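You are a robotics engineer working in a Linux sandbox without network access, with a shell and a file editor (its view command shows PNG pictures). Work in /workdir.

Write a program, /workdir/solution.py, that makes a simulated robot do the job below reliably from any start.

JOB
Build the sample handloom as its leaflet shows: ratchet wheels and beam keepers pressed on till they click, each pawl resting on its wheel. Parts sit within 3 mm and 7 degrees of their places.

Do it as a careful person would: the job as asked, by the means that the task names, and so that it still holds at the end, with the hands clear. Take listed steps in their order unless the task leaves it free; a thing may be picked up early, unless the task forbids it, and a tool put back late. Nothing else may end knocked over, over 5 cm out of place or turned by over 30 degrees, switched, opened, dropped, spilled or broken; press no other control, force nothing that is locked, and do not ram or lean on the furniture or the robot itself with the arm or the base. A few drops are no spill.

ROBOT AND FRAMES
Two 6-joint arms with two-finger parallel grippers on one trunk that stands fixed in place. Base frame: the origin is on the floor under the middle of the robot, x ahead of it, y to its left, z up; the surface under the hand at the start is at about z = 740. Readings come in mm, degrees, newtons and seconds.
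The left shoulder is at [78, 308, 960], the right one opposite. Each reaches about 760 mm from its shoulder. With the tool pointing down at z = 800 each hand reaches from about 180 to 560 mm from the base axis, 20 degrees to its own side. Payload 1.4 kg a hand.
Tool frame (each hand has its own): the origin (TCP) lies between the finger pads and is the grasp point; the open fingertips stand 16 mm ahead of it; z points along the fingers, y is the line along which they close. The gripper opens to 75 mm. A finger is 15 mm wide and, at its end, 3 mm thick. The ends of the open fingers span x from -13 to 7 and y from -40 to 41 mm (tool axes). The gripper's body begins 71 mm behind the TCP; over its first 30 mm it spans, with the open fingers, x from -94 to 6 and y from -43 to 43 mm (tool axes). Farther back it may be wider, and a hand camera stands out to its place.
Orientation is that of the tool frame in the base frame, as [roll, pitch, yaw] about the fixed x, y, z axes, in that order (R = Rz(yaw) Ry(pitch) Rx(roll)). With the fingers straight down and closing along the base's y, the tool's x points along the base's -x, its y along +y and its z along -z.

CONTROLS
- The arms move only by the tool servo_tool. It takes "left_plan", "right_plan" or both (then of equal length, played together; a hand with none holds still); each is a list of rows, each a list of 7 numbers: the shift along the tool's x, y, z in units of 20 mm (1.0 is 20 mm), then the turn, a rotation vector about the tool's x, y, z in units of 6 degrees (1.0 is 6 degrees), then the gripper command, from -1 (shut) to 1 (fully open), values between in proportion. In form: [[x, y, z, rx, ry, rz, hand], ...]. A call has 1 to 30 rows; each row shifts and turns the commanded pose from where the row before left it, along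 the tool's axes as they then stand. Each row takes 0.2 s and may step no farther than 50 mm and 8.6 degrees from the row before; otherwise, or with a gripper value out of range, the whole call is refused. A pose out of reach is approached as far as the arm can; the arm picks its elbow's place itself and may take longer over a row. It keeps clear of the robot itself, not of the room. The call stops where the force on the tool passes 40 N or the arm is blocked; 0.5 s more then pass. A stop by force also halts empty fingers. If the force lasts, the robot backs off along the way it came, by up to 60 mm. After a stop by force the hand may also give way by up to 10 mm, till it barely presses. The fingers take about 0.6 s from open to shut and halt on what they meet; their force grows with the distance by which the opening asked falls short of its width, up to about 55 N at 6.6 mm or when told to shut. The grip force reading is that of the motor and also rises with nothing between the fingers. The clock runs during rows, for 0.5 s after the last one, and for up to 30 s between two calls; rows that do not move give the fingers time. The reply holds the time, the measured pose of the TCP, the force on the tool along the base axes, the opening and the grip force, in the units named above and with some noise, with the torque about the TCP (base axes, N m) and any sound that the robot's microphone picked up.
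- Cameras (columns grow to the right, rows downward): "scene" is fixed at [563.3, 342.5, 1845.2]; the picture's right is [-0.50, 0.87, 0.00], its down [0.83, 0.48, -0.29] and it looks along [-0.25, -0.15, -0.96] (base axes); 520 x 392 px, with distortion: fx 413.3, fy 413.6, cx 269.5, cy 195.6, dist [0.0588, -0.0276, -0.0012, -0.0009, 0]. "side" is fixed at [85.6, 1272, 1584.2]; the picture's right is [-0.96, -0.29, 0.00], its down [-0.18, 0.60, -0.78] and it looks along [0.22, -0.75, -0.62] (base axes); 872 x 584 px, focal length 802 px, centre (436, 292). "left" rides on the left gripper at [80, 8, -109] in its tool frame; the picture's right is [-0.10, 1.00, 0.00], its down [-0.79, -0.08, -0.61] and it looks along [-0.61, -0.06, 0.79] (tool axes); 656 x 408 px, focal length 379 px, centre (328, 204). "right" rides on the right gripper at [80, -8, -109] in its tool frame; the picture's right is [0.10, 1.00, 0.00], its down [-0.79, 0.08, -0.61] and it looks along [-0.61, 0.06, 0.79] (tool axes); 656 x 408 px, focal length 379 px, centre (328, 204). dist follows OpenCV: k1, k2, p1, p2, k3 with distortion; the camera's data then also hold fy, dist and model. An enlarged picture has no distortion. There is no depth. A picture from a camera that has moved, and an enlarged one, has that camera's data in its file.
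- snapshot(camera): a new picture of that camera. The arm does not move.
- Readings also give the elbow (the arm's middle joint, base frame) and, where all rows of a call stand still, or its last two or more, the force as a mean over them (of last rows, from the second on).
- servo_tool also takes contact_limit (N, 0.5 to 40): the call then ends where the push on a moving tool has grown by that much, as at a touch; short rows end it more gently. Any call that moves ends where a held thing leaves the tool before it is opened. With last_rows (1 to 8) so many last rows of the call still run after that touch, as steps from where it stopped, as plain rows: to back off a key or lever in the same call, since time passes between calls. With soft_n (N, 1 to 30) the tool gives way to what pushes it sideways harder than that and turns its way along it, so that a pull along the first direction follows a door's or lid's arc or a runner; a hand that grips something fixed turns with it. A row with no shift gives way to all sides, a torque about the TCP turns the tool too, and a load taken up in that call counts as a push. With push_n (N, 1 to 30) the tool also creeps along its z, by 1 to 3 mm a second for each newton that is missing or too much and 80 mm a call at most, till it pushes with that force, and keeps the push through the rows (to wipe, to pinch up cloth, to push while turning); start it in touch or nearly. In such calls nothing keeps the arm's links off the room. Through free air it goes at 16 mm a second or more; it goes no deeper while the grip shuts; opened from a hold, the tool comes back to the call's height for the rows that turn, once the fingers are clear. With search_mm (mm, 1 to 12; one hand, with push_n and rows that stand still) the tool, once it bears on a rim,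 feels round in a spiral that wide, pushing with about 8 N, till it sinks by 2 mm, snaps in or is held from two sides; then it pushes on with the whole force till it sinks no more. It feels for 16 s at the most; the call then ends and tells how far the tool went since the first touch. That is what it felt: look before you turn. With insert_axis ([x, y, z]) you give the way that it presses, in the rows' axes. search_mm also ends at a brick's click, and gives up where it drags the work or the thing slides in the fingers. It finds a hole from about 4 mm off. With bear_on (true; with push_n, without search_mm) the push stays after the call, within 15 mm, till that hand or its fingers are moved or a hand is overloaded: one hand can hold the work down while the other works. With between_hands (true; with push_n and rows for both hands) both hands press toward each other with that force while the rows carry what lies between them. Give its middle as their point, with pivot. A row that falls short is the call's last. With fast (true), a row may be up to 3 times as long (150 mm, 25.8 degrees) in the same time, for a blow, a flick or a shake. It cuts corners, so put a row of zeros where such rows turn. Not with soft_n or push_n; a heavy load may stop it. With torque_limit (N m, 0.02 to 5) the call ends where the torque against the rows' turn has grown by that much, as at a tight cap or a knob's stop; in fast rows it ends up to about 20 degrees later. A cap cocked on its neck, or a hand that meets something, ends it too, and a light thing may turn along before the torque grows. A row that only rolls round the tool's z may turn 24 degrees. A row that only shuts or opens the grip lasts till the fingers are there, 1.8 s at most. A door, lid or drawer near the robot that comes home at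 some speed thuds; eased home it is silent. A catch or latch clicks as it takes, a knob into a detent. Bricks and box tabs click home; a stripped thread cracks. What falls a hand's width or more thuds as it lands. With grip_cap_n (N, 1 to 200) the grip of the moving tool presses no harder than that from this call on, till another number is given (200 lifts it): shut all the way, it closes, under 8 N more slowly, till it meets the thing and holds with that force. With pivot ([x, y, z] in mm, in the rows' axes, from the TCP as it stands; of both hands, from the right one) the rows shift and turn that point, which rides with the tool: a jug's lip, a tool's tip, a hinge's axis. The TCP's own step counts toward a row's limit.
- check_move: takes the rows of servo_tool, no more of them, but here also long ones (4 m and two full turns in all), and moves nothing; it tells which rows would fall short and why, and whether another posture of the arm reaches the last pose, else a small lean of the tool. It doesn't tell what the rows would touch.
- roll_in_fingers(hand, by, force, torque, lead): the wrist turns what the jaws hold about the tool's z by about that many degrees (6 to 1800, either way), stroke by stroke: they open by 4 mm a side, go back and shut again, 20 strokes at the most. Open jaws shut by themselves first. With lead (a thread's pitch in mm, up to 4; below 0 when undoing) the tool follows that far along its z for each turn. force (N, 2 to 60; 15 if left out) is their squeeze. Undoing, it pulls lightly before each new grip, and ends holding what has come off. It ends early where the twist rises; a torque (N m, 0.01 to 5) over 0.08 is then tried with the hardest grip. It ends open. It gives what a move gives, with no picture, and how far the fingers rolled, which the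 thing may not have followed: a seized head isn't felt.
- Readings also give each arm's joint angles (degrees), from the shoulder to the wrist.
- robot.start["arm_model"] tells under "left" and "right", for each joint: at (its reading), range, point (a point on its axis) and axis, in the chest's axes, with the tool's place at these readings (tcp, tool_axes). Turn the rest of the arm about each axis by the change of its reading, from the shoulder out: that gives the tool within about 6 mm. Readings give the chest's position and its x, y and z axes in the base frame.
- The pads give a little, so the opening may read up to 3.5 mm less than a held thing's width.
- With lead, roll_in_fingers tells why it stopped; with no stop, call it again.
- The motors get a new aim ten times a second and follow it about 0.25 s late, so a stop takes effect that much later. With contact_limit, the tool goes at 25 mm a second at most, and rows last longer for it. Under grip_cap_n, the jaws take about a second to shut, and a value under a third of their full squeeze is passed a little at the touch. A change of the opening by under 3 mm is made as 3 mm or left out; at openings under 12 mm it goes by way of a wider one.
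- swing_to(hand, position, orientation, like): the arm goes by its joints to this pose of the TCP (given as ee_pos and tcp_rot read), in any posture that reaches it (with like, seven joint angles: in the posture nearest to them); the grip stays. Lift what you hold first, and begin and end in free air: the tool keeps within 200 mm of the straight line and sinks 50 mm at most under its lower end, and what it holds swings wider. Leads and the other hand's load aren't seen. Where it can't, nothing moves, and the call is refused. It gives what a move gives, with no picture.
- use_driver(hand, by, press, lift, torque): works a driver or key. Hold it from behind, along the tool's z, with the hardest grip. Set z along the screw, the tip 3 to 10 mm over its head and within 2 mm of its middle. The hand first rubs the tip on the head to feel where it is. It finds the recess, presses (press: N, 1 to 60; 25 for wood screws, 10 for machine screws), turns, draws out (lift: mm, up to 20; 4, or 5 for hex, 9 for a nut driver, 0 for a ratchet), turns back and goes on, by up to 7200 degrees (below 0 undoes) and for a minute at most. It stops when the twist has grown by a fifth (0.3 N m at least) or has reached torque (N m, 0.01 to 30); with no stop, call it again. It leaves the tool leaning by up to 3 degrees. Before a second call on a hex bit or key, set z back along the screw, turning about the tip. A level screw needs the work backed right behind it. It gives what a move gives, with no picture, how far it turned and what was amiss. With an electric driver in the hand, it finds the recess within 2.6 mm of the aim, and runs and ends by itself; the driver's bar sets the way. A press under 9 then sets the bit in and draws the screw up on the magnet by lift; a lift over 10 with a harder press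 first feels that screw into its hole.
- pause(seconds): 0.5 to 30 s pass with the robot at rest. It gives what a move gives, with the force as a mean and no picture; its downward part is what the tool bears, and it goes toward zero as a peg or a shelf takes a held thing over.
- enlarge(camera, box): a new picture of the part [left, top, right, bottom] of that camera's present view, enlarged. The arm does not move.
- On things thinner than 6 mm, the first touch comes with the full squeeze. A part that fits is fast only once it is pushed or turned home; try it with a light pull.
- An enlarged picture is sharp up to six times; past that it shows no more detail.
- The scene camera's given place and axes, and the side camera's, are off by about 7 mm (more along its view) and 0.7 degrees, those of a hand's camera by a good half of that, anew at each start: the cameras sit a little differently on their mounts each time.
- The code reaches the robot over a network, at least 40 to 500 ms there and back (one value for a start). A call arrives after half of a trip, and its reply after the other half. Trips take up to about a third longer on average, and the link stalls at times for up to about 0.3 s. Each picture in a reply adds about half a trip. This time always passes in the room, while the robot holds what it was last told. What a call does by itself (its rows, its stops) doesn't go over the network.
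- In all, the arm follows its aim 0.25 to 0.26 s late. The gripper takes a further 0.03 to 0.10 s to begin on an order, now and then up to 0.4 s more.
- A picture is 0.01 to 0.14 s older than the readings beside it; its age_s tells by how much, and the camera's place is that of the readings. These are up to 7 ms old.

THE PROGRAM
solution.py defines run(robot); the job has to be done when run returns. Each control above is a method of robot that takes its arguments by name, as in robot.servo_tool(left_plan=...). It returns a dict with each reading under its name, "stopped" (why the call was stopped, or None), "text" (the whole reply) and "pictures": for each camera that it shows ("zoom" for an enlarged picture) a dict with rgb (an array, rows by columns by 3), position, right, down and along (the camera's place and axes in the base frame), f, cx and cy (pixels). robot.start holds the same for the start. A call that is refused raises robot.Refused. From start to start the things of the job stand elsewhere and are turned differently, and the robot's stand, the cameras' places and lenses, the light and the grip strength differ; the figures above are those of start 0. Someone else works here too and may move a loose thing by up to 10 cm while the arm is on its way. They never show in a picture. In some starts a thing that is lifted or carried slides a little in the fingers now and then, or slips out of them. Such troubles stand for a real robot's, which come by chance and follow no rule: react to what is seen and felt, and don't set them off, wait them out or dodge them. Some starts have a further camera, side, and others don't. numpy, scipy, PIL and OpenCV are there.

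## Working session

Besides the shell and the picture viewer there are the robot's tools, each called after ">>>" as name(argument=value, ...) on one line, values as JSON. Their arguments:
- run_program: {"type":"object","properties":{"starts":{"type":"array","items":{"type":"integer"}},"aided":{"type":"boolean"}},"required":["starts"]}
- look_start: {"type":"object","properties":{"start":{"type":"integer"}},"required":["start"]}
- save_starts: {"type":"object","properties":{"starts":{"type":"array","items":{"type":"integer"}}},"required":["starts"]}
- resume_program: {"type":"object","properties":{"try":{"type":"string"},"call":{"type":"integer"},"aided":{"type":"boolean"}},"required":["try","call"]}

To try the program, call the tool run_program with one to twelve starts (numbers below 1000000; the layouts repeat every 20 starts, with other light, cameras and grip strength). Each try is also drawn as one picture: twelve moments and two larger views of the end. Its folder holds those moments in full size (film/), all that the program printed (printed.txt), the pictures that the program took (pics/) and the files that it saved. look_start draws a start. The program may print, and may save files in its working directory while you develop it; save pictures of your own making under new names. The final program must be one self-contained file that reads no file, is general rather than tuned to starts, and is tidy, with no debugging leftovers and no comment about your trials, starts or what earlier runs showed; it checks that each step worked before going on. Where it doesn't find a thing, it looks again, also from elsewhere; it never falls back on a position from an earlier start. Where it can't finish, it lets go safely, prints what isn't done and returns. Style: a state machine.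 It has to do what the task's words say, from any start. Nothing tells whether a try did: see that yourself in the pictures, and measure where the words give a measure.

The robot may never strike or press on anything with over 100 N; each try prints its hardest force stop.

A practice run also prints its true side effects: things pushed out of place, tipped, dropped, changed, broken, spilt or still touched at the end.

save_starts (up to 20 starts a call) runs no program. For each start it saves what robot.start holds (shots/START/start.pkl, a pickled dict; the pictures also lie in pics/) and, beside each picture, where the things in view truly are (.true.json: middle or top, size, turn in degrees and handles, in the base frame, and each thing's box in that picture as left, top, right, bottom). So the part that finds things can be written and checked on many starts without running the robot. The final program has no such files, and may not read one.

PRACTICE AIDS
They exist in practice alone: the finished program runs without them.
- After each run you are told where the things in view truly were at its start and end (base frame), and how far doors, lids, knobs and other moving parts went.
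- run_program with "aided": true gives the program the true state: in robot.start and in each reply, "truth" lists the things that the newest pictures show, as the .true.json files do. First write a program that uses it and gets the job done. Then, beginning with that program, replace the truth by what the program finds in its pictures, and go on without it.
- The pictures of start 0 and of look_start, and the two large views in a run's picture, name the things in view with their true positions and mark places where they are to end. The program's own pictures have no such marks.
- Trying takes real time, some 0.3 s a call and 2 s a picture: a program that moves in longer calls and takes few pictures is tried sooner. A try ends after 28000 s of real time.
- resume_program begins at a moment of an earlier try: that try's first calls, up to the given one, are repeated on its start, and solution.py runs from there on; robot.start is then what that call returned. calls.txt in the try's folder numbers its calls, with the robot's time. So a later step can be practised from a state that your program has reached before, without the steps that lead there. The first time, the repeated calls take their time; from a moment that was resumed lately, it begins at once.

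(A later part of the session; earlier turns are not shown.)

```bash
cd /workdir && cat src/b_models.py src/c_vision.py
```

```text
# ---------------------------------------------------------------- the kit

TABLE = 740.0
ANY, WOOD, TAN, SIDE, BROWN, GREY, RED, YELLOW, WHITE, BLUE, CRIMSON, METAL = range(12)


def tint(green, blue, slant, long, narrow):
    """A colour as an ellipse in the plane of log(G/R) and log(B/R)."""
    way = unit([slant, 1.0])
    return [green, blue, way[0] / long, way[1] / long, way[1] / narrow, -way[0] / narrow]


PALETTE = np.array([
    [0] * 6, tint(-0.38, -0.88, 0.42, 0.42, 0.10), tint(-0.29, -0.70, 0.42, 0.38, 0.10),
    tint(-0.54, -1.25, 0.28, 0.70, 0.15), tint(-0.24, -0.38, 0.45, 0.36, 0.13),
    tint(-0.04, -0.08, 0.45, 0.30, 0.12), tint(-0.92, -1.35, 0.55, 0.50, 0.18),
    tint(-0.28, -2.10, 0.03, 0.90, 0.20), tint(-0.09, -0.22, 0.50, 0.28, 0.10),
    tint(0.35, 0.85, 0.55, 0.45, 0.14), tint(-1.30, -1.45, 0.70, 0.55, 0.22), [0] * 6])

ORIGIN = (0, 0, 0)


def mirrored(make):
    return [make(s) for s in (-1, 1)]


def base_shape():
    """The origin is the middle of the top; x runs along the grooves."""
    deep = (-14, 0)
    solids = [box((-160, 160), (-105, 105), (-22, -14), WOOD), box((-160, 160), (-53.5, 53.5), deep, WOOD)]
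    for s in (-1, 1):
        solids += [box((-160, 160), (s * 91.5, s * 105), deep, WOOD), box((-160, 160), (s * 74.5, s * 78.5), deep, WOOD)]
        solids += mirrored(lambda t: box((t * 145.5, t * 160), (s * 78.5, s * 91.5), deep, WOOD))
        solids += mirrored(lambda t: box((t * 12.5, t * 160), (s * 53.5, s * 74.5), deep, WOOD))
    return Shape(solids)


def comb(xs, half, lows, highs, colour):
    return [box(xs[i:i + 2], (-half, half), zs, colour) for i, zs in enumerate(zip(lows, highs))]


def side_shape(pinned):
    xs = [-145, -133.6, -122.4, -91.6, -78.4, -60, -46.5, -23.5, 60, 78.4, 91.6, 122.4, 133.6, 145]
    tops = [80, 62, 80, 48.6, 80, 105, 97, 105, 80, 48.6, 80, 62, 80]
    pins = mirrored(lambda s: rod((s * 42, 0, 88), Y, (-26, -6), 3.9, METAL)) if pinned else []
    return Shape(comb(xs, 6, [0] * 13, tops, SIDE) + pins)


def beam_shape(yarn):
    """x runs from the steel stub to the knob."""
    core = [((-110, -94.8), 4, METAL), ((-94.8, 92.6), 6, WOOD), ((-77.5, 77.5), 15, WOOD), ((92.6, 107.6), 16.9, WOOD)]
    return Shape([rod(ORIGIN, X, *piece) for piece in core + yarn])


def prism(outline, zs, colour):
    return Solid([(x, y, z) for x, y in outline for z in zs], colour)


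def wheel_shape():
    def corners(k, radius, half):
        return [(radius * math.cos(a), radius * math.sin(a)) for a in np.radians([22.5 * k - half, 22.5 * k + half])]
    teeth = [prism(corners(k, 20, 8) + corners(k, 22, 3.2), (-7, 7), GREY) for k in range(16)]
    core = prism([c for k in range(16) for c in corners(k, 20, 8)], (-7, 7), GREY)
    return Shape([core] + teeth, holes=mirrored(lambda s: ((0, 0, 7 * s), Z, 4.6)), spacing=1.5)


def pawl_shape():
    """The origin is the middle of the hole; x runs to the tip."""
    shank = prism([(4, 7.5), (4, -7.5), (52, 4.8), (52, -4.8), (54.7, 0)], (-5, 5), RED)
    return Shape([rod(ORIGIN, Z, (-5, 5), 9, RED), shank], holes=mirrored(lambda s: ((0, 0, 5 * s), Z, 4.3)), spacing=1.5)


def tray_solids(ys):
    rim = (5.5, 15.5)
    return ([box((-160, 160), ys, (0, 5.5), TAN), box((-160, 160), (ys[0], ys[0] + 5), rim, TAN),
             box((-160, 160), (ys[1] - 5, ys[1]), rim, TAN)]
            + mirrored(lambda s: box((s * 155, s * 160), (ys[0] + 5, ys[1] - 5), rim, TAN)))


def frame_tray_shape():
    solids = tray_solids((-250.5, 35.5))
    for s in (-1, 1):
        solids += [box((s * 37, s * 53), ys, (5.5, 23), TAN)
                   for ys in ((-197, -191.5), (-180.5, -149.5), (-138.5, -107.5), (-96.5, -50.5), (-37.5, -6.5), (6.5, 20))]
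        solids += [box((s * 105.5, s * 139), (-229, -191), (5.5, 27), TAN)]
    return Shape(solids, spacing=3)


def fittings_tray_shape():
    solids = tray_solids((-128, 148)) + [box((-125, 125), (-111.3, -85), (5.5, 26.5), TAN)]
    for ys in ((28, 41.5), (54.5, 105.5), (118.5, 131)):
        solids += mirrored(lambda s: box((s * 81, s * 89), ys, (5.5, 37.5), TAN))
    return Shape(solids, spacing=3)


SHAPES = {
    'table': Shape([box((-200, 1200), (-900, 1200), (-30, 0), ANY, seen=False)]),
    'leaflet': Shape([Solid([(x, y, z) for x, z in ((0, 0), (150, 258), (190, 0)) for y in (-210, 210)], ANY)],
                     spacing=6, berth=12),
    'base': base_shape(),
    'frame tray': frame_tray_shape(),
    'fittings tray': fittings_tray_shape(),
    'plain side': side_shape(False),
    'pinned side': side_shape(True),
    'rail': Shape(comb([-103, -92, -78, 78, 92, 103], 5, [0, 18, 0, 18, 0], [44] * 5, WOOD)),
    'post': Shape([box((-12, 12), (-10, 10), (0, 34.5), WOOD), box((-12, 12), (-10, 2), (34.5, 110), WOOD)]
                  + mirrored(lambda s: box((s * 5.6, s * 12), (2, 10), (34.5, 110), WOOD))),
    'heddle': Shape([box((-61.5, 61.5), (-5, 5), zs, BROWN) for zs in ((0, 12.5), (77.3, 90))]
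                    + mirrored(lambda s: box((s * 52, s * 61.5), (-5, 5), (12.5, 77.3), BROWN))
                    + [box((-55, 55), (-1, 1), (5, 85), METAL, seen=False)]),
    'cloth beam': beam_shape([((-60, 60), 17, WHITE)]),
    'warp beam': beam_shape([((24 * k - 60, 24 * k - 36), 20, (BLUE, CRIMSON)[k % 2]) for k in range(5)]),
    'shuttle': Shape([box((-100, 100), (-10.8, 10.8), (-5, 5), WOOD),
                      Solid([(s * x, t * y, u * z) for x, y, z in ((53.5, 10.8, 6.5), (50.5, 13.5, 6.5), (50.5, 10.8, 9.5))
                             for s in (-1, 1) for t in (-1, 1) for u in (-1, 1)], YELLOW)]),
    'wheel': wheel_shape(),
    'pawl': pawl_shape(),
    'keeper': Shape([box((-15, 15), (-7.5, 7.5), (0, 12), BROWN), box((-6, 6), (-6, 6), (-17, 0), BROWN)], spacing=1.0),
}

# Where the parts are packed, in the frame of their tray.
PACKING = {
    'frame tray': [('plain side', flat(0, 0, 9)), ('pinned side', flat(0, -44, 9)), ('rail', flat(0, -102, 9)),
                   ('rail', flat(0, -144, 9)), ('heddle', flat(0, -186, 9)),
                   ('post', flat(-122, -210, 9, 90)), ('post', flat(122, -210, 9, 90))],
    'fittings tray': [('cloth beam', flat(0, 112, 32)), ('warp beam', flat(0, 48, 32)), ('shuttle', flat(0, 0, 15.5))]
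    + [('wheel', flat(x, -50, 13)) for x in (-115, -45)] + [('pawl', flat(x, -50, 11)) for x in (8, 86)]
    + [('keeper', flat(x, -98, 27)) for x in (-105, -35, 35, 105)],
}


# ---------------------------------------------------------------- seeing

class Thing:
    """A shape with a pose in the base frame."""

    def __init__(self, name, shape, T):
        self.name, self.shape, self.T = name, shape, T


class View:
    """A picture with the pose T of its camera (x right, y down, z ahead)."""

    def __init__(self, picture, T):
        self.T, self.f = T, picture['f']
        self.centre = np.array([picture['cx'], picture['cy']]) - 0.5
        self.rgb = cv2.GaussianBlur(picture['rgb'].astype(np.float32), (0, 0), 0.7)
        self.size = np.array(self.rgb.shape[1::-1])

    @property
    def eye(self):
        return self.T[:3, 3]

    def project(self, points):
        local = (np.asarray(points, float) - self.eye) @ self.T[:3, :3]
        return self.centre + self.f * local[..., :2] / np.maximum(local[..., 2:], 1.0), local[..., 2]

    def rays(self, pixels):
        flat_part = (np.asarray(pixels, float) - self.centre) / self.f
        return np.concatenate([flat_part, np.ones_like(flat_part[..., :1])], -1) @ self.T[:3, :3].T

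    def on_level(self, pixels, z):
        rays = self.rays(pixels)
        return self.eye + rays * (z - self.eye[2]) / rays[..., 2:]

    def shows(self, pixels, border=3):
        return ((pixels > border) & (pixels < self.size - 1 - border)).all(-1)

    def sample(self, pixels):
        return cv2.remap(self.rgb, pixels.astype(np.float32), None, cv2.INTER_LINEAR,
                         borderMode=cv2.BORDER_REPLICATE)


def cast(eye, rays, things, grow=lambda thing: 0.0):
    """For each ray: where it first meets one of the things, and the colour there."""
    nearest, colours = np.full(len(rays), np.inf), np.zeros(len(rays), int)
    ways = unit(rays)
    for thing in things:
        R = thing.T[:3, :3]
        local_eye = (eye - thing.T[:3, 3]) @ R
        to_middle = R @ (thing.shape.middle - local_eye)
        near = np.flatnonzero(to_middle @ to_middle - (ways @ to_middle) ** 2 < (thing.shape.reach + 3) ** 2)
        if len(near):
            at, solid = thing.shape.hit(local_eye, rays[near] @ R, grow(thing))
            closer = (at < nearest[near]) & (at > 0)
            nearest[near[closer]] = at[closer]
            colours[near[closer]] = np.array([s.colour for s in thing.shape.solids])[solid[closer]]
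    return nearest, colours


def chroma(rgb):
    """Hue and saturation as two numbers that shadows hardly change."""
    logs = np.log(rgb + 6.0)
    return logs[..., 1:] - logs[..., :1]


def likeness(rgb, colour):
    """From 0 to 1: how well rgb fits a colour of the palette."""
    model = PALETTE[colour]
    off = chroma(rgb) - model[..., :2]
    first = (off * model[..., 2:4]).sum(-1)
    second = (off * model[..., 4:6]).sum(-1)
    return np.exp(-0.5 * (first ** 2 + second ** 2))


class Freedom:
    """An uncertain motion of some things and views; each column of basis is one sigma of it."""

    def __init__(self, members, pivot, shift, tilt, axes=np.eye(3)):
        self.members, self.pivot = list(members), np.array(pivot, float)
        sigmas = np.r_[np.broadcast_to(shift, 3), np.radians(np.broadcast_to(tilt, 3))]
        self.basis = (np.kron(np.eye(2), axes) * sigmas)[:, sigmas > 0]

    def move(self, amounts):
        motion = twist(self.basis @ amounts, self.pivot)
        for member in self.members:
            member.T = motion @ member.T

    def speeds(self, points):
        """How each point moves with each column: points by 3 by columns."""
        arms = (points - self.pivot)[:, None, :]
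        return (self.basis[:3].T + np.cross(self.basis[3:].T, arms)).transpose(0, 2, 1)


class Marks:
    """Points on the edges of one thing that a view shows, and the edges found across them."""

    PEAKS = 6

    def __init__(self, view, thing, scene, most):
        self.view, self.thing, self.scene = view, thing, scene
        points, tangents = thing.shape.outline(apply(inv(thing.T), view.eye))
        points, tangents = apply(thing.T, points), tangents @ thing.T[:3, :3].T
        pixels, depth = view.project(points)
        ahead = view.project(points + 0.1 * tangents)[0] - pixels
        pace = np.linalg.norm(ahead, axis=1) * 10 * thing.shape.spacing
        keep = np.flatnonzero((depth > 40) & view.shows(pixels) & (pace > 0.25 * thing.shape.spacing * view.f / depth))
        keep = keep[(keep * 0.618034) % 1 < pace[keep] / 4]
        keep = keep[(keep * 0.414214) % 1 < 3 * most / max(len(keep), 1)]
        first = cast(view.eye, points[keep] - view.eye, scene, lambda t: -0.1 if t is thing else t.shape.fringe)[0]
        keep = keep[first > 1 - 1.0 / depth[keep]]
        keep = keep[(keep * 0.732051) % 1 < most / max(len(keep), 1)]
        self.points, self.pixels, self.depth = points[keep], pixels[keep], depth[keep]
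        self.tangent = unit(ahead[keep]) if len(keep) else ahead[keep]
        self.normal = self.tangent[:, ::-1] * [-1, 1]
        self.noise = np.hypot(0.6, 0.2 * view.f / self.depth)

    def pull(self):
        """Pixels across the edge for each mm that a point moves."""
        back = -(self.normal * (self.pixels - self.view.centre)).sum(1, keepdims=True)
        return np.hstack([self.normal * self.view.f, back]) / self.depth[:, None] @ self.view.T[:3, :3].T

    def slopes(self, freedoms):
        pull, columns = self.pull(), []
        for freedom in freedoms:
            sign = (self.thing in freedom.members) - (self.view in freedom.members)
            columns.append(sign * np.einsum('ni,nik->nk', pull, freedom.speeds(self.points)))
        return np.hstack(columns)

    def search(self, reach):
        """Finds the likeliest edges up to reach pixels to either side of each point."""
        view, reach = self.view, int(reach) + 4
        steps = np.arange(-reach, reach + 1)
        line = self.pixels[:, None] + steps[:, None] * self.normal[:, None]
        rgb = sum(view.sample(line + k * self.tangent[:, None]) for k in (-3, -1, 1, 3)) / 4
        change = np.linalg.norm(rgb[:, 2:] - rgb[:, :-2], axis=2)
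        strength = (change / (rgb[:, 1:-1].mean(2) + 30))[:, 2:-2]
        left, middle, right = change[:, 1:-3], change[:, 2:-2], change[:, 3:-1]
        weight = strength ** 2 / (strength ** 2 + 0.07 ** 2) * (0.7 + 0.3 * np.minimum(strength / 0.4, 1))
        weight *= (middle > left) & (middle >= right) & view.shows(line[:, 3:-3])
        self.sides = [cast(view.eye, view.rays(self.pixels + k * self.normal), self.scene)[1] for k in (-2.5, 2.5)]
        for colours, beside in zip(self.sides, (rgb[:, :-6], rgb[:, 6:])):
            weight *= 0.12 + 0.88 * likeness(beside, colours[:, None])
        offset = steps[3:-3] + 0.5 * (left - right) / np.minimum(left - 2 * middle + right, -1e-3)
        best = np.argsort(-weight * (1.3 - np.abs(steps[3:-3]) / reach), axis=1)[:, :self.PEAKS]
        self.offsets, self.weights = (np.take_along_axis(a, best, 1) for a in (offset, weight))


class Fit:
    """Moves the freedoms till the things' edges lie on the edges in the views.

    scene holds everything that may hide an edge; support tells afterwards, for each thing, the share
    of its edge points that found an edge, and count how many of them were in view."""

    ALIKE = 5.0

    def __init__(self, views, things, scene, freedoms, starts=48, most=260):
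        self.freedoms = freedoms
        self.cuts = np.cumsum([0] + [f.basis.shape[1] for f in freedoms])
        self.amounts, self.spread = np.zeros(self.cuts[-1]), np.eye(self.cuts[-1])
        self.support, self.count, self.score = dict.fromkeys(things, 0.0), dict.fromkeys(things, 0), 0.0
        for scale, tries in ((1.0, starts), (0.25, starts // 4), (0.0, 0)):
            self.marks = [m for m in (Marks(v, t, scene, most) for v in views for t in things) if len(m.points)]
            if self.marks:
                self.settle(scale, tries + 1)

    def settle(self, scale, tries):
        slopes = [m.slopes(self.freedoms) for m in self.marks]
        for marks, J in zip(self.marks, slopes):
            doubt = np.percentile(np.linalg.norm(J, axis=1), 85)
            marks.search(np.clip(3 * scale * doubt + 4 * marks.noise.mean(), 5, 110))
        J = np.vstack(slopes)
        offsets, weights, noise = (np.concatenate([getattr(m, a) for m in self.marks]).astype(np.float32)
                                   for a in ('offsets', 'weights', 'noise'))
        doubt = scale * np.linalg.norm(J, axis=1)

        def match(steps, width):
            miss = offsets - (steps @ J.T).astype(np.float32)[:, :, None]
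            near = weights * np.exp(-0.5 * np.minimum((miss / width[:, None].astype(np.float32)) ** 2, 50))
            total = near.sum(2)
            merit = np.log1p(near.max(2) / 0.15).sum(1) / self.ALIKE - 0.5 * ((self.amounts + steps) ** 2).sum(1)
            return (near * miss).sum(2) / (total + 1e-9), total / (total + 0.15), merit

        steps = np.random.default_rng(0).normal(size=(8 * tries, J.shape[1])) * scale
        steps = steps[np.argsort(-match(steps, noise + 0.3 * doubt)[2])[:tries]]
        steps[0] = 0
        for stage, share in enumerate((0.35, 0.25, 0.18, 0.12, 0.08, 0.05, 0.03, 0.015, 0, 0, 0)):
            width = 1.3 * noise + share * doubt
            miss, trust, merit = match(steps, width)
            if stage in (4, 7):
                best = np.argsort(-merit)[:max(1, len(steps) // 2)]
                steps, miss, trust = steps[best], miss[best], trust[best]
            weighted = (trust / (self.ALIKE * (0.7 * width) ** 2))[:, None, :] * J.T
            firm = weighted @ J + np.eye(J.shape[1])
            steps = steps + np.linalg.solve(firm, weighted @ miss[:, :, None] - (self.amounts + steps)[:, :, None])[..., 0]
        miss, trust, merit = match(steps, 1.3 * noise)
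        best = merit.argmax()
        self.amounts, self.spread, self.score = self.amounts + steps[best], np.linalg.inv(firm[best]), merit[best]
        for freedom, amounts in zip(self.freedoms, np.split(steps[best], self.cuts[1:-1])):
            freedom.move(amounts)
        cuts = np.cumsum([len(m.points) for m in self.marks])[:-1]
        for marks, misses, trusts in zip(self.marks, np.split(miss[best], cuts), np.split(trust[best], cuts)):
            marks.miss, marks.trust = misses, trusts
        for thing in self.support:
            found = np.concatenate([m.trust > 0.55 for m in self.marks if m.thing is thing] + [[]])
            self.support[thing], self.count[thing] = found.sum() / max(len(found), 1), len(found)

    def doubt(self, thing, other, point):
        """Covariance of where a point of thing lies against other."""
        speeds = np.hstack([((thing in f.members) - (other in f.members)) * f.speeds(np.array([point]))[0]
                            for f in self.freedoms])
        return speeds @ self.spread @ speeds.T
```

```bash
cd /workdir && cat src/d_arm.py src/e_plan.py dev/env.py
```

```text
# ---------------------------------------------------------------- the arms

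OPEN = 75.0
TIP = np.array([0, 0, 16.0])
WRIST = np.array([-44, 0, -166.3])
DOWN = np.diag([-1.0, 1, -1])
UPPER_ARM, FOREARM, WRIST_DROP = np.array([0, 0, 264.0]), np.array([-60, 0, 245.0]), np.array([0, 0, 74.0])
LOWEST, HIGHEST = np.array([-120, -85, 22, -87, -85, -116]), np.array([120, 115, 170, 87, 85, 116])


def finger_shape(s):
    """In the tool's axes, with the pad on the plane y = 0."""
    def cut(back, thick):
        return [(x, s * y, 15.8 - back) for x in (6.1, -5.5 - 0.84 * back) for y in (0.04 * back - 0.4, thick)]
    cuts = [cut(0, 2.3), cut(28, 7.0), cut(52, 17.1), cut(72, 25.6)]
    lines = [(cuts[0][0], cuts[0][1]), (cuts[0][1], cuts[1][1]), (cuts[1][1], cuts[2][1]), (cut(8, 0)[2], cuts[2][2])]
    solids = [Solid(a + b, GREY, seen=False) for a, b in ((cuts[0], cuts[1]), (cuts[1], cuts[3]))]
    return Shape(solids + [box((-94, 6), (0, s * 26), (-71, -54), GREY, seen=False)],
                 lines=lines, spacing=1.5, fringe=1.0)


def robot_shape(solids, berth=8.0):
    return Shape(solids, fringe=4.0, berth=berth, spacing=6)


FINGERS = mirrored(finger_shape)
PALM = robot_shape([box((-94, 6), (-43, 43), (-86, -60), ANY)], berth=3.0)
HAND = robot_shape([rod((-44, 0, 0), Z, (-200, -86), 30, ANY), box((-100, -70), (-22, 22), (-125, -86), ANY),
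                    box((-14, 75), (-12, 12), (-131, -116), ANY), box((70, 106), (-22, 22), (-140, -103), ANY)], berth=6.0)
LINKS = [robot_shape([rod(ORIGIN, Z, (0, 295), 36, ANY)]),
         robot_shape([rod((-45, 0, 0), Z, (-30, 275), 44, ANY)]),
         robot_shape([box((-35, 35), (-40, 40), (-45, 32), ANY), rod((0, 0, -74), X, (20, 100), 34, ANY)])]
TRUNK = Shape([box((-70, 160), (-440, 440), (810, 860), ANY)], spacing=8, berth=5.0)
SHOULDERS = robot_shape([rod((-15, 0, 0), Z, (860, 1500), 30, ANY)]
                        + mirrored(lambda s: rod((65, s * 300, 0), Z, (860, 1000), 55, ANY)))


def frames(q):
    """For rows of joint angles: the poses of upper arm, forearm, wrist and tool, from the arm's foot."""
    T = np.tile(np.eye(4), (4, len(q), 1, 1))
    swing = turns(Z, q[:, 0])
    R = [swing @ turns(Y, pitch) for pitch in (q[:, 1], q[:, 1:3].sum(1), q[:, 1:4].sum(1) - 180)]
    T[:, :, :3, :3] = R + [R[2] @ turns(X, q[:, 4]) @ turns(Z, q[:, 5]) @ DOWN]
    T[0, :, :3, 3] = swing @ (20 * X)
    for k, reach in enumerate((R[0] @ UPPER_ARM, R[1] @ FOREARM, -R[2] @ WRIST_DROP - T[3, :, :3, :3] @ WRIST)):
        T[k + 1, :, :3, 3] = T[k, :, :3, 3] + reach
    return T


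def angles(T):
    """Joint angles for a stack of tool poses given from the arm's foot; nan where out of reach."""
    wrist = T[:, :3, 3] + T[:, :3, :3] @ WRIST
    swing = np.degrees(np.arctan2(wrist[:, 1], wrist[:, 0]))
    R = turns(Z, -swing) @ T[:, :3, :3] @ DOWN
    pitch, roll, spin = np.arctan2(R[:, 0, 2], R[:, 2, 2]), np.arcsin(-R[:, 1, 2].clip(-1, 1)), np.arctan2(*R[:, 1, :2].T)
    out = np.hypot(wrist[:, 0], wrist[:, 1]) - 20 + WRIST_DROP[2] * np.sin(pitch)
    up = wrist[:, 2] + WRIST_DROP[2] * np.cos(pitch)
    a, b = UPPER_ARM[2], np.linalg.norm(FOREARM)
    cosine = (out ** 2 + up ** 2 - a * a - b * b) / (2 * a * b)
    bend = np.arccos(np.where(np.abs(cosine) < 1, cosine, np.nan))
    shoulder = np.arctan2(out, up) - np.arctan2(b * np.sin(bend), a + b * np.cos(bend))
    elbow = bend + math.atan2(-FOREARM[0], FOREARM[2])
    return np.column_stack([swing, np.degrees([shoulder, elbow, pitch + math.pi - shoulder - elbow, roll, spin]).T])


def strain(q):
    """Grows as joints near their stops; inf beyond them."""
    room = np.nan_to_num(np.minimum(q - LOWEST, HIGHEST - q), nan=-1)
    return np.where(room.min(-1) > 0, (np.maximum(1 - room / 22, 0) ** 2).sum(-1) * 4, np.inf)


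def camera_pose(picture):
    u, _, vt = np.linalg.svd(np.array([picture['right'], picture['down'], picture['along']]).T)
    return pose(picture['position'], u @ vt)


class Arm:
    """One arm. All poses are true ones: the readings are put right by what its camera has seen."""

    # Sigmas of the joints' offsets in degrees, and of the foot's shift in mm and its lean in degrees.
    DOUBT = np.array([1.5, 1.5, 1.5, 3, 3, 3, 10, 10, 6, 0.4, 0.4])

    def __init__(self, robot, name):
        self.robot, self.name, self.side = robot, name, 1 if name == 'left' else -1
        self.nominal = pose((60, self.side * 300, 960))
        self.errors, self.spread = np.zeros(11), np.diag(self.DOUBT ** 2)
        self.sightings, self.local = [], np.eye(4)
        self.load, self.grip, self.asked = None, None, OPEN
        self.read(robot.start)
        self.aim = self.q
        self.mount = inv(self.tool) @ camera_pose(robot.start['pictures'][name])

    def read(self, reply):
        self.reply = reply
        R = Rotation.from_euler('xyz', reply[self.name + '_tcp_rot'], degrees=True).as_matrix()
        self.q = angles((inv(self.nominal) @ pose(reply[self.name + '_ee_pos'], R))[None])[0]
        self.opening = reply[self.name + '_opening']
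        self.force = np.array(reply[self.name + '_contact_force'])
        self.carry()

    def carry(self):
        if self.load:
            self.load.T = self.tool @ self.grip

    def foot(self, errors):
        return self.nominal @ pose(errors[6:9], rot(np.radians([errors[9], errors[10], 0])))

    def links(self, q):
        return self.local @ self.foot(self.errors) @ frames(np.atleast_2d(q) + self.errors[:6])

    def joints(self, T):
        """The readings at which the tool stands at a pose, or at each of a stack of poses."""
        q = angles((inv(self.local @ self.foot(self.errors)) @ T).reshape(-1, 4, 4)) - self.errors[:6]
        return q.reshape(T.shape[:-2] + (6,))

    @property
    def tool(self):
        return self.links(self.q)[3, 0]

    @property
    def aimed(self):
        return self.links(self.aim)[3, 0]

    def pieces(self, q, opening):
        """The arm's shapes, each with its poses for the rows of q: fingers first, links last."""
        links = self.links(q)
        fingers = [(shape, links[3] @ pose((0, s * opening / 2, 0))) for shape, s in zip(FINGERS, (-1, 1))]
        return fingers + [(PALM, links[3]), (HAND, links[3])] + list(zip(LINKS, links))[::-1]

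    def body(self, q=None, opening=None):
        pieces = self.pieces(self.q if q is None else q, self.opening if opening is None else opening)
        return [Thing(self.name + ' arm', shape, T[0]) for shape, T in pieces]

    def camera(self, q, errors):
        return self.foot(errors) @ frames(q[None] + errors[:6])[3, 0] @ self.mount

    def camera_doubt(self):
        """A root of the covariance of where the camera is, as a twist about the TCP."""
        here, pivot = inv(self.camera(self.q, self.errors)), self.tool[:3, 3]
        J = np.array([untwist(self.camera(self.q, self.errors + 0.1 * e) @ here, pivot) * 10 for e in np.eye(11)]).T
        return np.linalg.cholesky(J @ self.spread @ J.T + np.diag(np.r_[[1.5] * 3, [0.005] * 3] ** 2))

    def learn(self, seen, covariance):
        """Takes in one more true pose of the camera, and solves for the arm's errors anew."""
        noise = covariance + np.diag(np.r_[[0.8] * 3, [0.003] * 3] ** 2)
        self.sightings.append((self.q, seen, self.tool[:3, 3], np.linalg.inv(np.linalg.cholesky(noise))))

        def misses(errors):
            return np.concatenate([weight @ untwist(T @ inv(self.camera(q, errors)), pivot)
                                   for q, T, pivot, weight in self.sightings] + [errors / self.DOUBT])
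        best = least_squares(misses, self.errors, loss='soft_l1', f_scale=2.0, max_nfev=20)
        self.errors, self.spread = best.x, np.linalg.inv(best.jac.T @ best.jac)

    def play(self, qs, **options):
        """Runs through rows of joint angles. Tells whether it got to the end without a stop."""
        poses = frames(np.vstack([self.aim, qs]))[3]
        steps = np.linalg.inv(poses[:-1]) @ poses[1:]
        rows = np.column_stack([steps[:, :3, 3] / 20, np.degrees(rotvec(steps)) / 6,
                                np.full(len(steps), 2 * self.asked / OPEN - 1)])
        for first in range(0, len(rows), 30):
            self.read(self.robot.servo_tool(**{self.name + '_plan': rows[first:first + 30].tolist()}, **options))
            if self.reply['stopped']:
                self.aim = self.q
                return False
        self.aim = qs[-1]
        return True

    def follow(self, poses, **options):
        qs = self.joints(np.asarray(poses))
        if not np.isfinite(qs).all():
            raise Setback('the way is out of reach')
        return self.play(qs, **options)

    def slide(self, goal, step=12.0, **options):
        """Moves the aim straight to goal; against something that holds it, the tool stays behind and presses."""
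        return self.follow(line(self.aimed, goal, step), **options)

    def settle(self, goal, within=1.0, tries=4):
        """In free air: goes straight to goal, and trims away what the joints' friction leaves."""
        self.slide(goal)
        for _ in range(tries):
            distance, turned = apart(self.tool, goal)
            if distance < within and turned < 0.5 * within:
                break
            self.aim = self.joints(between(goal, self.tool, 0.8))
            self.slide(goal)

    def relax(self):
        """Brings the aim back to where the tool is, so that it no longer presses."""
        self.slide(self.tool, step=5.0)

    def jaws(self, opening, **options):
        self.asked = float(np.clip(opening, 0, OPEN))
        self.play(np.tile(self.aim, (3, 1)), **options)
# ---------------------------------------------------------------- planning

class Setback(Exception):
    """A step did not work out; the text says how."""


def sunk(shape, points):
    """For each set of points in a shape's frame: how far the nearest lies outside it, if that is near."""
    outside = np.maximum(shape.low - points, points - shape.high).max(-1)
    least = np.maximum(outside.min(1), Obstacles.NEAR)
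    i, j = np.nonzero(outside < Obstacles.NEAR)
    if len(i):
        np.minimum.at(least, i, shape.depth(points[i, j]))
    return least


def gaps(shape, other, poses):
    """The room between two shapes, for each pose of the first in the frame of the other."""
    return np.minimum(sunk(other, apply(poses, shape.probes)), sunk(shape, apply(np.linalg.inv(poses), other.probes)))


class Obstacles:
    """Things that stand still while something moves."""

    NEAR = 32.0

    def __init__(self, things):
        self.shapes = [t.shape for t in things]
        self.into = np.array([inv(t.T) for t in things])
        self.middles = np.array([apply(t.T, t.shape.middle) for t in things])
        self.lows, self.highs, self.reaches, self.berths = (
            np.array([getattr(s, a) for s in self.shapes]) for a in ('low', 'high', 'reach', 'berth'))

    def room(self, pieces, most=16.0):
        """For each row of the pieces' poses: the least room, less the berths, and at most most."""
        room = np.full(len(pieces[0][1]), most)
        for shape, poses in pieces:
            corners = apply(poses, list(itertools.product(*zip(shape.low, shape.high))))
            local = apply(self.into, corners.reshape(-1, 3)).reshape(len(self.shapes), -1, 8, 3)
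            theirs = apply(np.linalg.inv(poses), self.middles)
            far = np.maximum(np.maximum(self.lows[:, None] - local.max(2), local.min(2) - self.highs[:, None]).max(-1),
                             (np.maximum(shape.low - theirs, theirs - shape.high).max(-1) - self.reaches).T)
            berths = self.berths + shape.berth
            for k in np.argsort(far.min(1)):
                rows = np.flatnonzero(far[k] - berths[k] < np.where(room > -3, room, -np.inf))
                if len(rows):
                    room[rows] = np.minimum(room[rows], gaps(shape, self.shapes[k], self.into[k] @ poses[rows]) - berths[k])
        return room


class Mover:
    """An arm with its opening and its load, among obstacles."""

    def __init__(self, arm, things, opening, load=None, grip=None):
        self.arm, self.opening, self.load, self.grip = arm, opening, load, grip
        self.obstacles = Obstacles([t for t in things if t is not load])

    def room(self, qs, most=16.0):
        pieces = self.arm.pieces(qs, self.opening)
        loaded = [(self.load.shape, pieces[2][1] @ self.grip)] if self.load else []
        room = self.obstacles.room(pieces[:-2] + loaded, most)
        return np.minimum(room, self.obstacles.room([(s, T @ pose(90 * Z)) for s, T in pieces[-2:-1]], most))

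    def steps(self, a, b, step, degrees):
        """Rows from a to b by the joints, without a."""
        fine = np.linspace(a, b, 9)
        tools = frames(fine)[3]
        way = np.linalg.norm(np.diff(tools[:, :3, 3], axis=0), axis=1).max()
        turned = max(angle(A.T @ B) for A, B in zip(tools[:-1, :3, :3], tools[1:, :3, :3]))
        return np.linspace(a, b, 1 + max(1, math.ceil(8 * max(way / step, turned / degrees))))[1:]

    def route(self, start, goal):
        """Corners of a free way between two sets of joint angles."""
        ends = self.room([start, goal])

        def free(a, b):
            qs = self.steps(a, b, 18, 5)
            away = np.minimum(*(np.abs(qs - end).max(1) + 2 * room for end, room in zip((start, goal), ends)))
            needed = np.minimum(away / 2 - 1.5, 12)
            return all((self.room(qs[part], 12.5) > needed[part]).all()
                       for part in (slice(len(qs) // 2, None, 5), slice(None)))

        if free(start, goal):
            return [start, goal]
        rng, trees = np.random.default_rng(1), ([[start]], [[goal]])
        for turn_number in range(400):
            grown, other = trees[turn_number % 2], trees[1 - turn_number % 2]
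            branch = grown[rng.integers(len(grown)) if turn_number > 12 else 0]
            q = branch[-1] + rng.uniform(0, 0.5) * (other[0][0] - branch[-1]) + rng.normal(size=6) * min(2 + turn_number / 3, 20)
            q = np.clip(q + rng.uniform(0, 1) * np.array([0, -26, -6, 14, 0, 0]), LOWEST, HIGHEST)
            if self.room([q])[0] > 8 and free(branch[-1], q):
                grown.append(branch + [q])
                nearest = min(other, key=lambda b: np.abs(b[-1] - q).sum())
                if free(q, nearest[-1]):
                    corners = grown[-1] + nearest[::-1]
                    return self.straightened(corners if corners[0] is start else corners[::-1], free)
        raise Setback('no free way for the arm')

    @staticmethod
    def straightened(corners, free):
        kept, at = corners[:1], 0
        while at < len(corners) - 1:
            at = next(k for k in range(len(corners) - 1, at, -1) if k == at + 1 or free(corners[at], corners[k]))
            kept.append(corners[at])
        return kept

    def rows(self, start, goal):
        corners = self.route(start, goal)
        pace = (30, 6) if self.load else (42, 7.5)
        return np.vstack([self.steps(a, b, *pace) for a, b in zip(corners, corners[1:])])
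import json,glob,pickle,sys,time,os
os.environ.setdefault('OPENBLAS_NUM_THREADS','1')
exec(open('/workdir/dev/meas.py').read())
for _f in sorted(glob.glob('/workdir/src/[b-y]_*.py')): exec(compile(open(_f).read(),_f,'exec'))
_s=open('/workdir/dev/pm.py').read(); exec(_s[_s.index('def draw'):_s.index('def layout')])
def kit(base,lt,rt):
    W=[Thing('base',SHAPES['base'],flat(base[0],base[1],762,base[2]))]
    for n,p in(('frame tray',lt),('fittings tray',rt)):
        T=flat(p[0],p[1],740,p[2]); W.append(Thing(n,SHAPES[n],T)); W+=[Thing(k,SHAPES[k],T@P) for k,P in PACKING[n]]
    return W
def truth(s):
    seen={}
    for f in glob.glob(f'/workdir/shots/{s%20}/pics/*.true.json'):
        for t in json.load(open(f))['things']: seen[(t['name'],tuple(t['centre']))]=t
    return list(seen.values())
def true_kit(s):
    T=truth(s); g=lambda n:[t for t in T if t['name']==n][0]; f=lambda n,o=0:g(n)['centre'][:2]+[g(n)['yaw']+o]
    return kit(f('loom base'),f('plain loom side'),f('sample shuttle',90))
def read_pose(r,h): return pose(r[h+'_ee_pos'],Rotation.from_euler('xyz',r[h+'_tcp_rot'],degrees=True).as_matrix())
class FakeRobot:
    def __init__(s,n=0): s.start=pickle.load(open(f'/workdir/shots/{n}/start.pkl','rb'))
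def hulls(view,things,im=None,col=(0,255,0),gamma=.6):
    if im is None: im=np.ascontiguousarray((255*(view.rgb[:,:,::-1]/255)**gamma).astype(np.uint8))
    for t in things:
        for s in t.shape.solids:
            u,d=view.project(apply(t.T,s.corners))
            if d.min()>20: cv2.polylines(im,[(cv2.convexHull(u.astype(np.float32))*4).astype(np.int32)],True,col,1,cv2.LINE_AA,2)
    return im
```

```bash
cd /workdir && cat dev/meas.py dev/lib0.py dev/m.py && sed -n '/^def draw/,/^def layout/p' dev/pm.py && cat dev/fing.py dev/e6.py
```

```text
import json,glob,pickle,sys
exec(open('/workdir/src/0_head.py').read()); exec(open('/workdir/src/a_geom.py').read())
np.set_printoptions(precision=2,suppress=True,linewidth=170)
def loadpic(run,n):
    f=glob.glob('/workdir/runs/%s*/pics/%03d_*.png'%(run,n))[0] if not isinstance(n,str) else n
    j=json.load(open(f[:-4]+'.json')); j['rgb']=cv2.imread(f)[:,:,::-1].copy(); return j
def camT(j):
    R=np.array([j['right'],j['down'],j['along']]).T; u,_,vt=np.linalg.svd(R); return pose(j['position'],u@vt)
def K(j): return np.array([[j['f'],0,j['cx']-0.5],[0,j['f'],j['cy']-0.5],[0,0,1]])
def pnp(j,obj,img):
    ok,r,t=cv2.solvePnP(np.array(obj,float),np.array(img,float),K(j),None,flags=cv2.SOLVEPNP_SQPNP)
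    r,t=cv2.solvePnPRefineLM(np.array(obj,float),np.array(img,float),K(j),None,r,t)
    return pose(t.ravel(),rot(r.ravel()))
def rect(j,Tco,org,u,v,w,h,s=4,grid=10):
    org,u,v=map(np.array,(org,u,v))
    A=K(j)@np.column_stack([Tco[:3,:3]@u/s,Tco[:3,:3]@v/s,apply(Tco,org)])
    im=cv2.warpPerspective(j['rgb'][:,:,::-1],A,(int(w*s),int(h*s)),flags=cv2.INTER_CUBIC|cv2.WARP_INVERSE_MAP)
    o=im.copy()
    for x in range(0,int(w)+1,grid):
        cv2.line(o,(x*s,0),(x*s,int(h*s)),(0,255,0),1); cv2.putText(im,'%d'%(org@u+x),(x*s,10),0,0.33,(255,255,255),1) if x%(2*grid)==0 else 0
    for y in range(0,int(h)+1,grid):
        cv2.line(o,(0,y*s),(int(w*s),y*s),(0,255,0),1); cv2.putText(im,'%d'%(org@v+y),(0,y*s),0,0.33,(255,255,255),1)
    return cv2.addWeighted(im,.75,o,.25,0)
import time, json, pickle
import numpy as np, cv2
from scipy.spatial.transform import Rotation as Ro
np.set_printoptions(precision=2,suppress=True,linewidth=170)
def rpy(a): return Ro.from_euler('xyz',a,degrees=True).as_matrix()
def rv(v): return Ro.from_rotvec(v).as_matrix()
def logR(R): return Ro.from_matrix(R).as_rotvec()
def Rx(a): return rv([np.radians(a),0,0])
def Ry(a): return rv([0,np.radians(a),0])
def Rz(a): return rv([0,0,np.radians(a)])
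DOWN=np.diag([-1.,1,-1])
def tool(yaw=0,lean=0,roll=0): return Rz(yaw)@Ry(-lean)@Rx(roll)@DOWN
class B:
    def __init__(s,robot):
        s.r=robot; s.last=robot.start; s.g={'left':1.,'right':1.}; s.log=[]
    def pose(s,h): return np.array(s.last[h+'_ee_pos'],float), rpy(s.last[h+'_tcp_rot'])
    def rows(s,p0,R0,p1,R1,g,step=40,ang=7):
        w=logR(R0.T@R1); n=int(max(1,np.ceil(np.linalg.norm(p1-p0)/step),np.ceil(np.degrees(np.linalg.norm(w))/ang)))
        out=[];R=R0
        for i in range(n):
            out.append(list(R.T@(p1-p0)/n/20)+list(np.degrees(w)/n/6)+[g]); R=R@rv(w/n)
        return out
    def servo(s,h,rows,**kw):
        t=time.time(); s.last=s.r.servo_tool(**{h+'_plan':[[float(x) for x in r] for r in rows]},**kw); s.dt=time.time()-t
        return s.last
    def go(s,h,p,R=None,g=None,step=40,ang=7,quiet=False,**kw):
        if g is not None: s.g[h]=g
        p0,R0=s.pose(h); p=np.array(p,float); R=R0 if R is None else R
        rows=s.rows(p0,R0,p,R,s.g[h],step,ang)
        for i in range(0,len(rows),30): r=s.servo(h,rows[i:i+30],**kw)
        p1,R1=s.pose(h)
        if not quiet: print('go',h,p,'err',p1-p,np.degrees(logR(R1@R.T)),'F',r[h+'_contact_force'],'q',r[h+'_joint angles'],r['stopped'],'t %.1f real %.1f'%(r['clock'],s.dt),list(r['pictures']))
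        return r
    def zoom(s,cam,box):
        return s.r.enlarge(camera=cam,box=[int(b) for b in box])['pictures']['zoom']
def proj(p,X):
    d=np.array(X,float)-p['position']
    z=d@p['along']
    return np.stack([p['cx']+p['f']*(d@p['right'])/z, p['cy']+p['f']*(d@p['down'])/z],-1)
import builtins
_log=[]
def print(*a):
    with open('log.txt','a') as f: builtins.print(*a,file=f)
SH={'left':np.array([60.,300,960]),'right':np.array([60.,-300,960])}
def ik(h,p,R):
    W=np.array(p,float)-R@[44,0,166.3]-SH[h]
    a1=np.degrees(np.arctan2(W[1],W[0]))
    t,a5,a6=Ro.from_matrix(Rz(-a1)@R@DOWN).as_euler('YXZ',degrees=True)
    j=np.array([np.hypot(W[0],W[1])-20,0,W[2]])+Ry(t)@[0,0,74]
    d=np.hypot(j[0],j[2]); l1,l2=264,np.hypot(245,60)
    c=(d*d-l1*l1-l2*l2)/(2*l1*l2)
    if abs(c)>1: return None
    e=np.degrees(np.arccos(c)); q3=e+np.degrees(np.arctan2(60,245))
    q2=np.degrees(np.arctan2(j[0],j[2])-np.arctan2(l2*np.sin(np.radians(e)),l1+l2*np.cos(np.radians(e))))
    return np.array([a1,q2,q3,t+180-q2-q3,a5,a6])
def margin(h,p,R):
    q=ik(h,p,R)
    if q is None: return -99
    return min(q[1]+88,118-q[1],q[2]-25,175-q[2],88-abs(q[3]),88-abs(q[4]),118-abs(q[5]),140-abs(q[0]))
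CAMP={'left':np.array([80.,8,-109]),'right':np.array([80.,-8,-109])}
def look_pose(h,target,az,el,dist,roll=0):
    # camera ray of picture row ~90 points at the target; az = heading, el = degrees below level
    R=Rz(az)@Ry(-(90-el-21))@DOWN
    ray=R@np.array([-np.sin(np.radians(21)),0,np.cos(np.radians(21))])
    R=rv(ray*np.radians(roll))@R
    return np.array(target)-dist*ray-R@CAMP[h],R
REC=[]
def rec(b,h,pic,tag=''):
    p={k:v for k,v in pic.items()}
    REC.append(dict(pic=p,hand=h,tag=tag,read={k:v for k,v in b.last.items() if k not in('pictures','text','truth','arm_model')}))
def dump(): pickle.dump(REC,open('rec.pkl','wb'))
def zoom_on(b,cam,pic,c,mm):
    H,W=pic['rgb'].shape[:2]; c=np.array(c,float)
    uv=proj(pic,c); w=min(W,mm*pic['f']/((c-pic['position'])@pic['along'])); h=w*H/W
    u=np.clip(uv[0]-w/2,0,W-w); v=np.clip(uv[1]-h/2,0,H-h)
    return b.zoom(cam,[u,v,u+w,v+h])
import sys,glob,cv2,numpy as np,os
# montage: m.py run cols width files...(numbers)
run=sys.argv[1]; cols=int(sys.argv[2]); w=int(sys.argv[3])
if run=='last': run=sorted(glob.glob('runs/*'))[-1]
else: run=glob.glob('runs/%s*'%run)[0]
ims=[]
for n in sys.argv[4:]:
    rot=n.endswith('r'); n=n.rstrip('r') if n[:-1].isdigit() else n
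    f=sorted(glob.glob(run+'/pics/%03d_*.png'%int(n)) if n.isdigit() else glob.glob(run+'/'+n))
    for g in f:
        im=cv2.imread(g)
        if rot: im=im[::-1,::-1]
        im=cv2.resize(im,(w,int(w*im.shape[0]/im.shape[1])),interpolation=cv2.INTER_AREA if w<im.shape[1] else cv2.INTER_CUBIC)
        cv2.putText(im,os.path.basename(g)[:-4],(3,14),0,0.5,(0,255,0),1); ims.append(im)
H=max(i.shape[0] for i in ims); ims=[np.pad(i,((0,H-i.shape[0]),(0,0),(0,0))) for i in ims]
while len(ims)%cols: ims.append(np.zeros_like(ims[0]))
cv2.imwrite('v/a.png',np.vstack([np.hstack(ims[i:i+cols]) for i in range(0,len(ims),cols)]))
def draw(view,things,scene=None,fit=None,k=1):
    im=np.ascontiguousarray(view.rgb[:,:,::-1].astype(np.uint8)); im=cv2.resize(im,None,fx=k,fy=k,interpolation=cv2.INTER_CUBIC)
    if fit is None: ms=[Marks(view,t,scene or things,2000) for t in things]
    else: ms=[m for m in fit.marks if m.view is view]
    for m in ms:
        for i,p in enumerate(m.pixels):
            ok=fit is None or m.trust[i]>.55
            cv2.circle(im,tuple(int(round(c*16)) for c in (p+.5)*k-.5),12,(0,255,0) if ok else (0,0,255),-1,cv2.LINE_AA,4)
    return im
def grid(ims,cols,f='/workdir/v/a.png',w=None):
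    if w: ims=[cv2.resize(i,(w,i.shape[0]*w//i.shape[1]),interpolation=cv2.INTER_AREA) for i in ims]
    H=max(i.shape[0] for i in ims);W=max(i.shape[1] for i in ims)
    ims=[np.pad(i,((0,H-i.shape[0]),(0,W-i.shape[1]),(0,0))) for i in ims]
    while len(ims)%cols: ims.append(np.zeros_like(ims[0]))
    cv2.imwrite(f,np.vstack([np.hstack(ims[i:i+cols]) for i in range(0,len(ims),cols)]))
def layout(M,base,lt,rt):
exec(open('dev/env.py').read())
data=[]; Ms={'left':[],'right':[]}
for s in range(20):
    S=pickle.load(open(f'shots/{s}/start.pkl','rb'))
    for h in Ms:
        Ms[h].append(inv(read_pose(S,h))@camT(S['pictures'][h])); data.append((len(data),h,S['pictures'][h],S[h+'_opening']))
for r in pickle.load(open('runs/006_start0/rec.pkl','rb')):
    if r['tag']=='fingers': data.append((0,'left',r['pic'],r['read']['left_opening']))
M={h:pose(np.mean([m[:3,3] for m in Ms[h]],0),Rotation.from_matrix([m[:3,:3] for m in Ms[h]]).mean().as_matrix()) for h in Ms}
np.set_printoptions(precision=4); print(M,[np.degrees(rotvec(M[h])) for h in M]); np.set_printoptions(precision=2)
zs=np.array([14,5,-5,-15,-25,-35.])
# params: outer y(6), rear x(6), toe, tip z, inner0, front x
p0=np.r_[2.5,4.5,6.5,9,14,19, -5.5-0.86*(16-zs), 0.025,16,0,6]
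def pts(p,o):
    P=[];T=[]
    for s in(-1,1):
        out=np.c_[np.full(6,p[15]),s*(o/2+p[:6]),zs]; rear=np.c_[p[6:12],s*(o/2+p[14]+p[12]*(16-zs)),zs]
        fr=np.c_[np.full(6,p[15]),s*(o/2+p[14]+p[12]*(16-zs)),zs]
        for L,use in((out,1),(rear,o>30 or (o>15 and s<0)),(fr,o<5)):
            if not use: continue
            for i in range(1 if L is fr else 0,5):
                for f in np.linspace(.1,.9,5): P.append(L[i]+(L[i+1]-L[i])*f); T.append(unit(L[i+1]-L[i]))
        P+= [np.array([p[15]-1,s*(o/2+1.2),p[13]])]*3; T+=[Y]*3
    return np.array(P),np.array(T)
V=[View(d[2],M[d[1]]) for d in data]
x=np.zeros((40,6)); p=p0.copy()
def proj(k,p,xx):
    V[k].T=M[data[k][1]]@pose(xx[:3],rot(np.radians(xx[3:]))); P,T=pts(p,data[k][3]); u=V[k].project(P)[0]
    t=unit(V[k].project(P+.1*T)[0]-u); return u,t[:,::-1]*[-1,1]
for it,(reach,sig) in enumerate([(26,12),(20,8),(14,5),(10,3),(6,1.5),(5,1),(4,.7),(4,.5),(4,.5)]):
    A=[];b=[];res=[]
    for k,d in enumerate(data):
        u,n=proj(k,p,x[d[0]]); st=np.arange(-reach,reach+1)
        rgb=V[k].sample(u[:,None]+st[:,None]*n[:,None]); c=np.linalg.norm(rgb[:,2:]-rgb[:,:-2],axis=2)
        grey=likeness(rgb,GREY)*(rgb.mean(2)<130)
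        w=c[:,1:-1]*np.maximum(grey[:,:-4],grey[:,4:])*(c[:,1:-1]>=c[:,:-2])*(c[:,1:-1]>=c[:,2:]); j=np.minimum(w,40).__mul__(np.exp(-.5*(st[2:-2]/reach)**2)).argmax(1); i=np.arange(len(j))
        l,m,r=c[i,j],c[i,j+1],c[i,j+2]; off=st[j+2]+.5*(l-r)/np.minimum(l-2*m+r,-1e-3)
        wt=(w[i,j]>8)*V[k].shows(u,8)/(1+(off/(2*sig))**2)/sig; res+=list(off[wt>0])
        J=np.zeros((len(u),240+len(p)))
        for a in range(6): J[:,d[0]*6+a]=((proj(k,p,x[d[0]]+np.eye(6)[a]*.01)[0]-u)*n).sum(1)/.01
        for a in range(len(p)): J[:,240+a]=((proj(k,p+np.eye(len(p))[a]*.001,x[d[0]])[0]-u)*n).sum(1)/.001
        A.append(J*wt[:,None]/2); b.append(off*wt/2)
    pr=1/np.r_[np.tile([2.5]*3+[.3]*3,40),[3]*12,.02,.3,.3,.3]
    A.append(np.diag(pr)); b.append(-pr*np.r_[x.ravel(),p-p0])
    s=np.linalg.lstsq(np.vstack(A),np.concatenate(b),rcond=None)[0]; x+=s[:240].reshape(40,6); p+=s[240:]
    print(it,np.median(np.abs(res)),p)
print(x.mean(0),x.std(0)); print(x[:2])
ims=[]
for k in(3,8,41,43):
    u,n=proj(k,p,x[data[k][0]]); im=cv2.resize((255*(data[k][2]['rgb'][:,:,::-1]/255)**.6).astype(np.uint8),None,fx=1.5,fy=1.5)
    for q in u: cv2.circle(im,tuple(int(c*16) for c in (q+.5)*1.5-.5),16,(0,255,0),-1,cv2.LINE_AA,4)
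    ims.append(im)
grid(ims,2)
def run(robot):
    b=B(robot); h='left'
    b.go('right',[200,-500,1100],tool(-50,20))
    b.go(h,[380,350,1000],tool(0,10))
    for tg,az,el,d in (([585,85,785],-25,50,330),([585,85,785],-35,60,260)):
        p,R=look_pose(h,tg,az,el,d); print(margin(h,p,R),p)
        b.go(h,p,R); b.last=robot.pause(seconds=.5)
        pic=robot.snapshot(camera=h)['pictures'][h]; rec(b,h,pic)
        rec(b,h,b.zoom(h,[164,0,492,204]))
    b.go(h,[330,330,1100],tool(0,20)); b.go(h,[60,560,1100],tool(90,20))
    for c in('scene','side'):
        rec(b,c,robot.snapshot(camera=c)['pictures'][c])
        rec(b,c,zoom_on(b,c,robot.start['pictures'][c],[660,240,850],750))
    dump()
```

View /workdir/start0/pics/000_side.png

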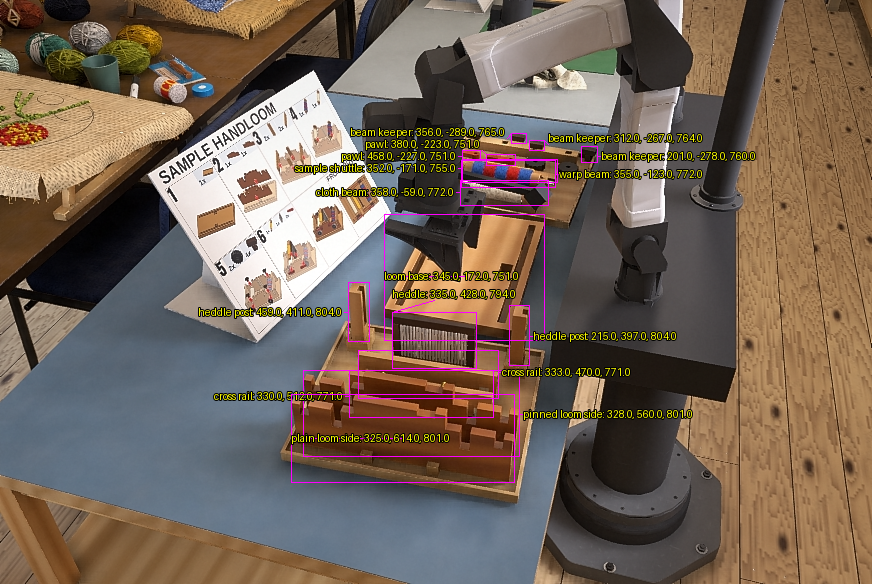

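View /workdir/start0/pics/000_scene.png

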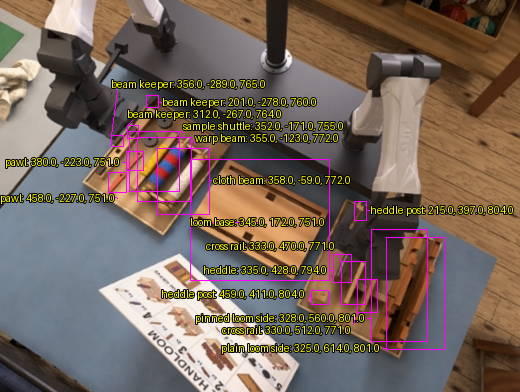

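```bash
cd /workdir && ls runs/008_start0/pics runs/004_start1/pics | grep png | tr '\n' ' '; python3 dev/m.py 008 2 800 7r 8r 10r 11r 2>&1 | tail -1
```

```text
000_left.png 000_right.png 000_scene.png 000_side.png 003_left.png 004_zoom.png 005_zoom.png 006_zoom.png 007_zoom.png 008_zoom.png 009_zoom.png 011_zoom.png 016_left.png 017_zoom.png 018_zoom.png 019_zoom.png 022_left.png 023_zoom.png 025_zoom.png 026_zoom.png 029_left.png 030_zoom.png 031_zoom.png 035_left.png 036_zoom.png 040_left.png 041_zoom.png 044_left.png 045_zoom.png 049_left.png 050_zoom.png 055_right.png 056_zoom.png 057_zoom.png 060_right.png 061_zoom.png 065_right.png 066_zoom.png 070_right.png 071_zoom.png 072_zoom.png 073_zoom.png 077_right.png 078_zoom.png 079_zoom.png 082_right.png 083_zoom.png 087_right.png 088_zoom.png 091_right.png 092_zoom.png 096_right.png 097_zoom.png 000_left.png 000_right.png 000_scene.png 000_side.png 006_left.png 007_zoom.png 010_left.png 011_zoom.png 015_scene.png 016_zoom.png 017_side.png 018_zoom.png 
```

```bash
cd /workdir && python3 dev/m.py 008 2 800 7r 11r 15 16 && cp v/a.png v/b.png && python3 dev/m.py 004 3 600 55r 60r 65r 70r 16r 29r
```

```text
(no output)
```

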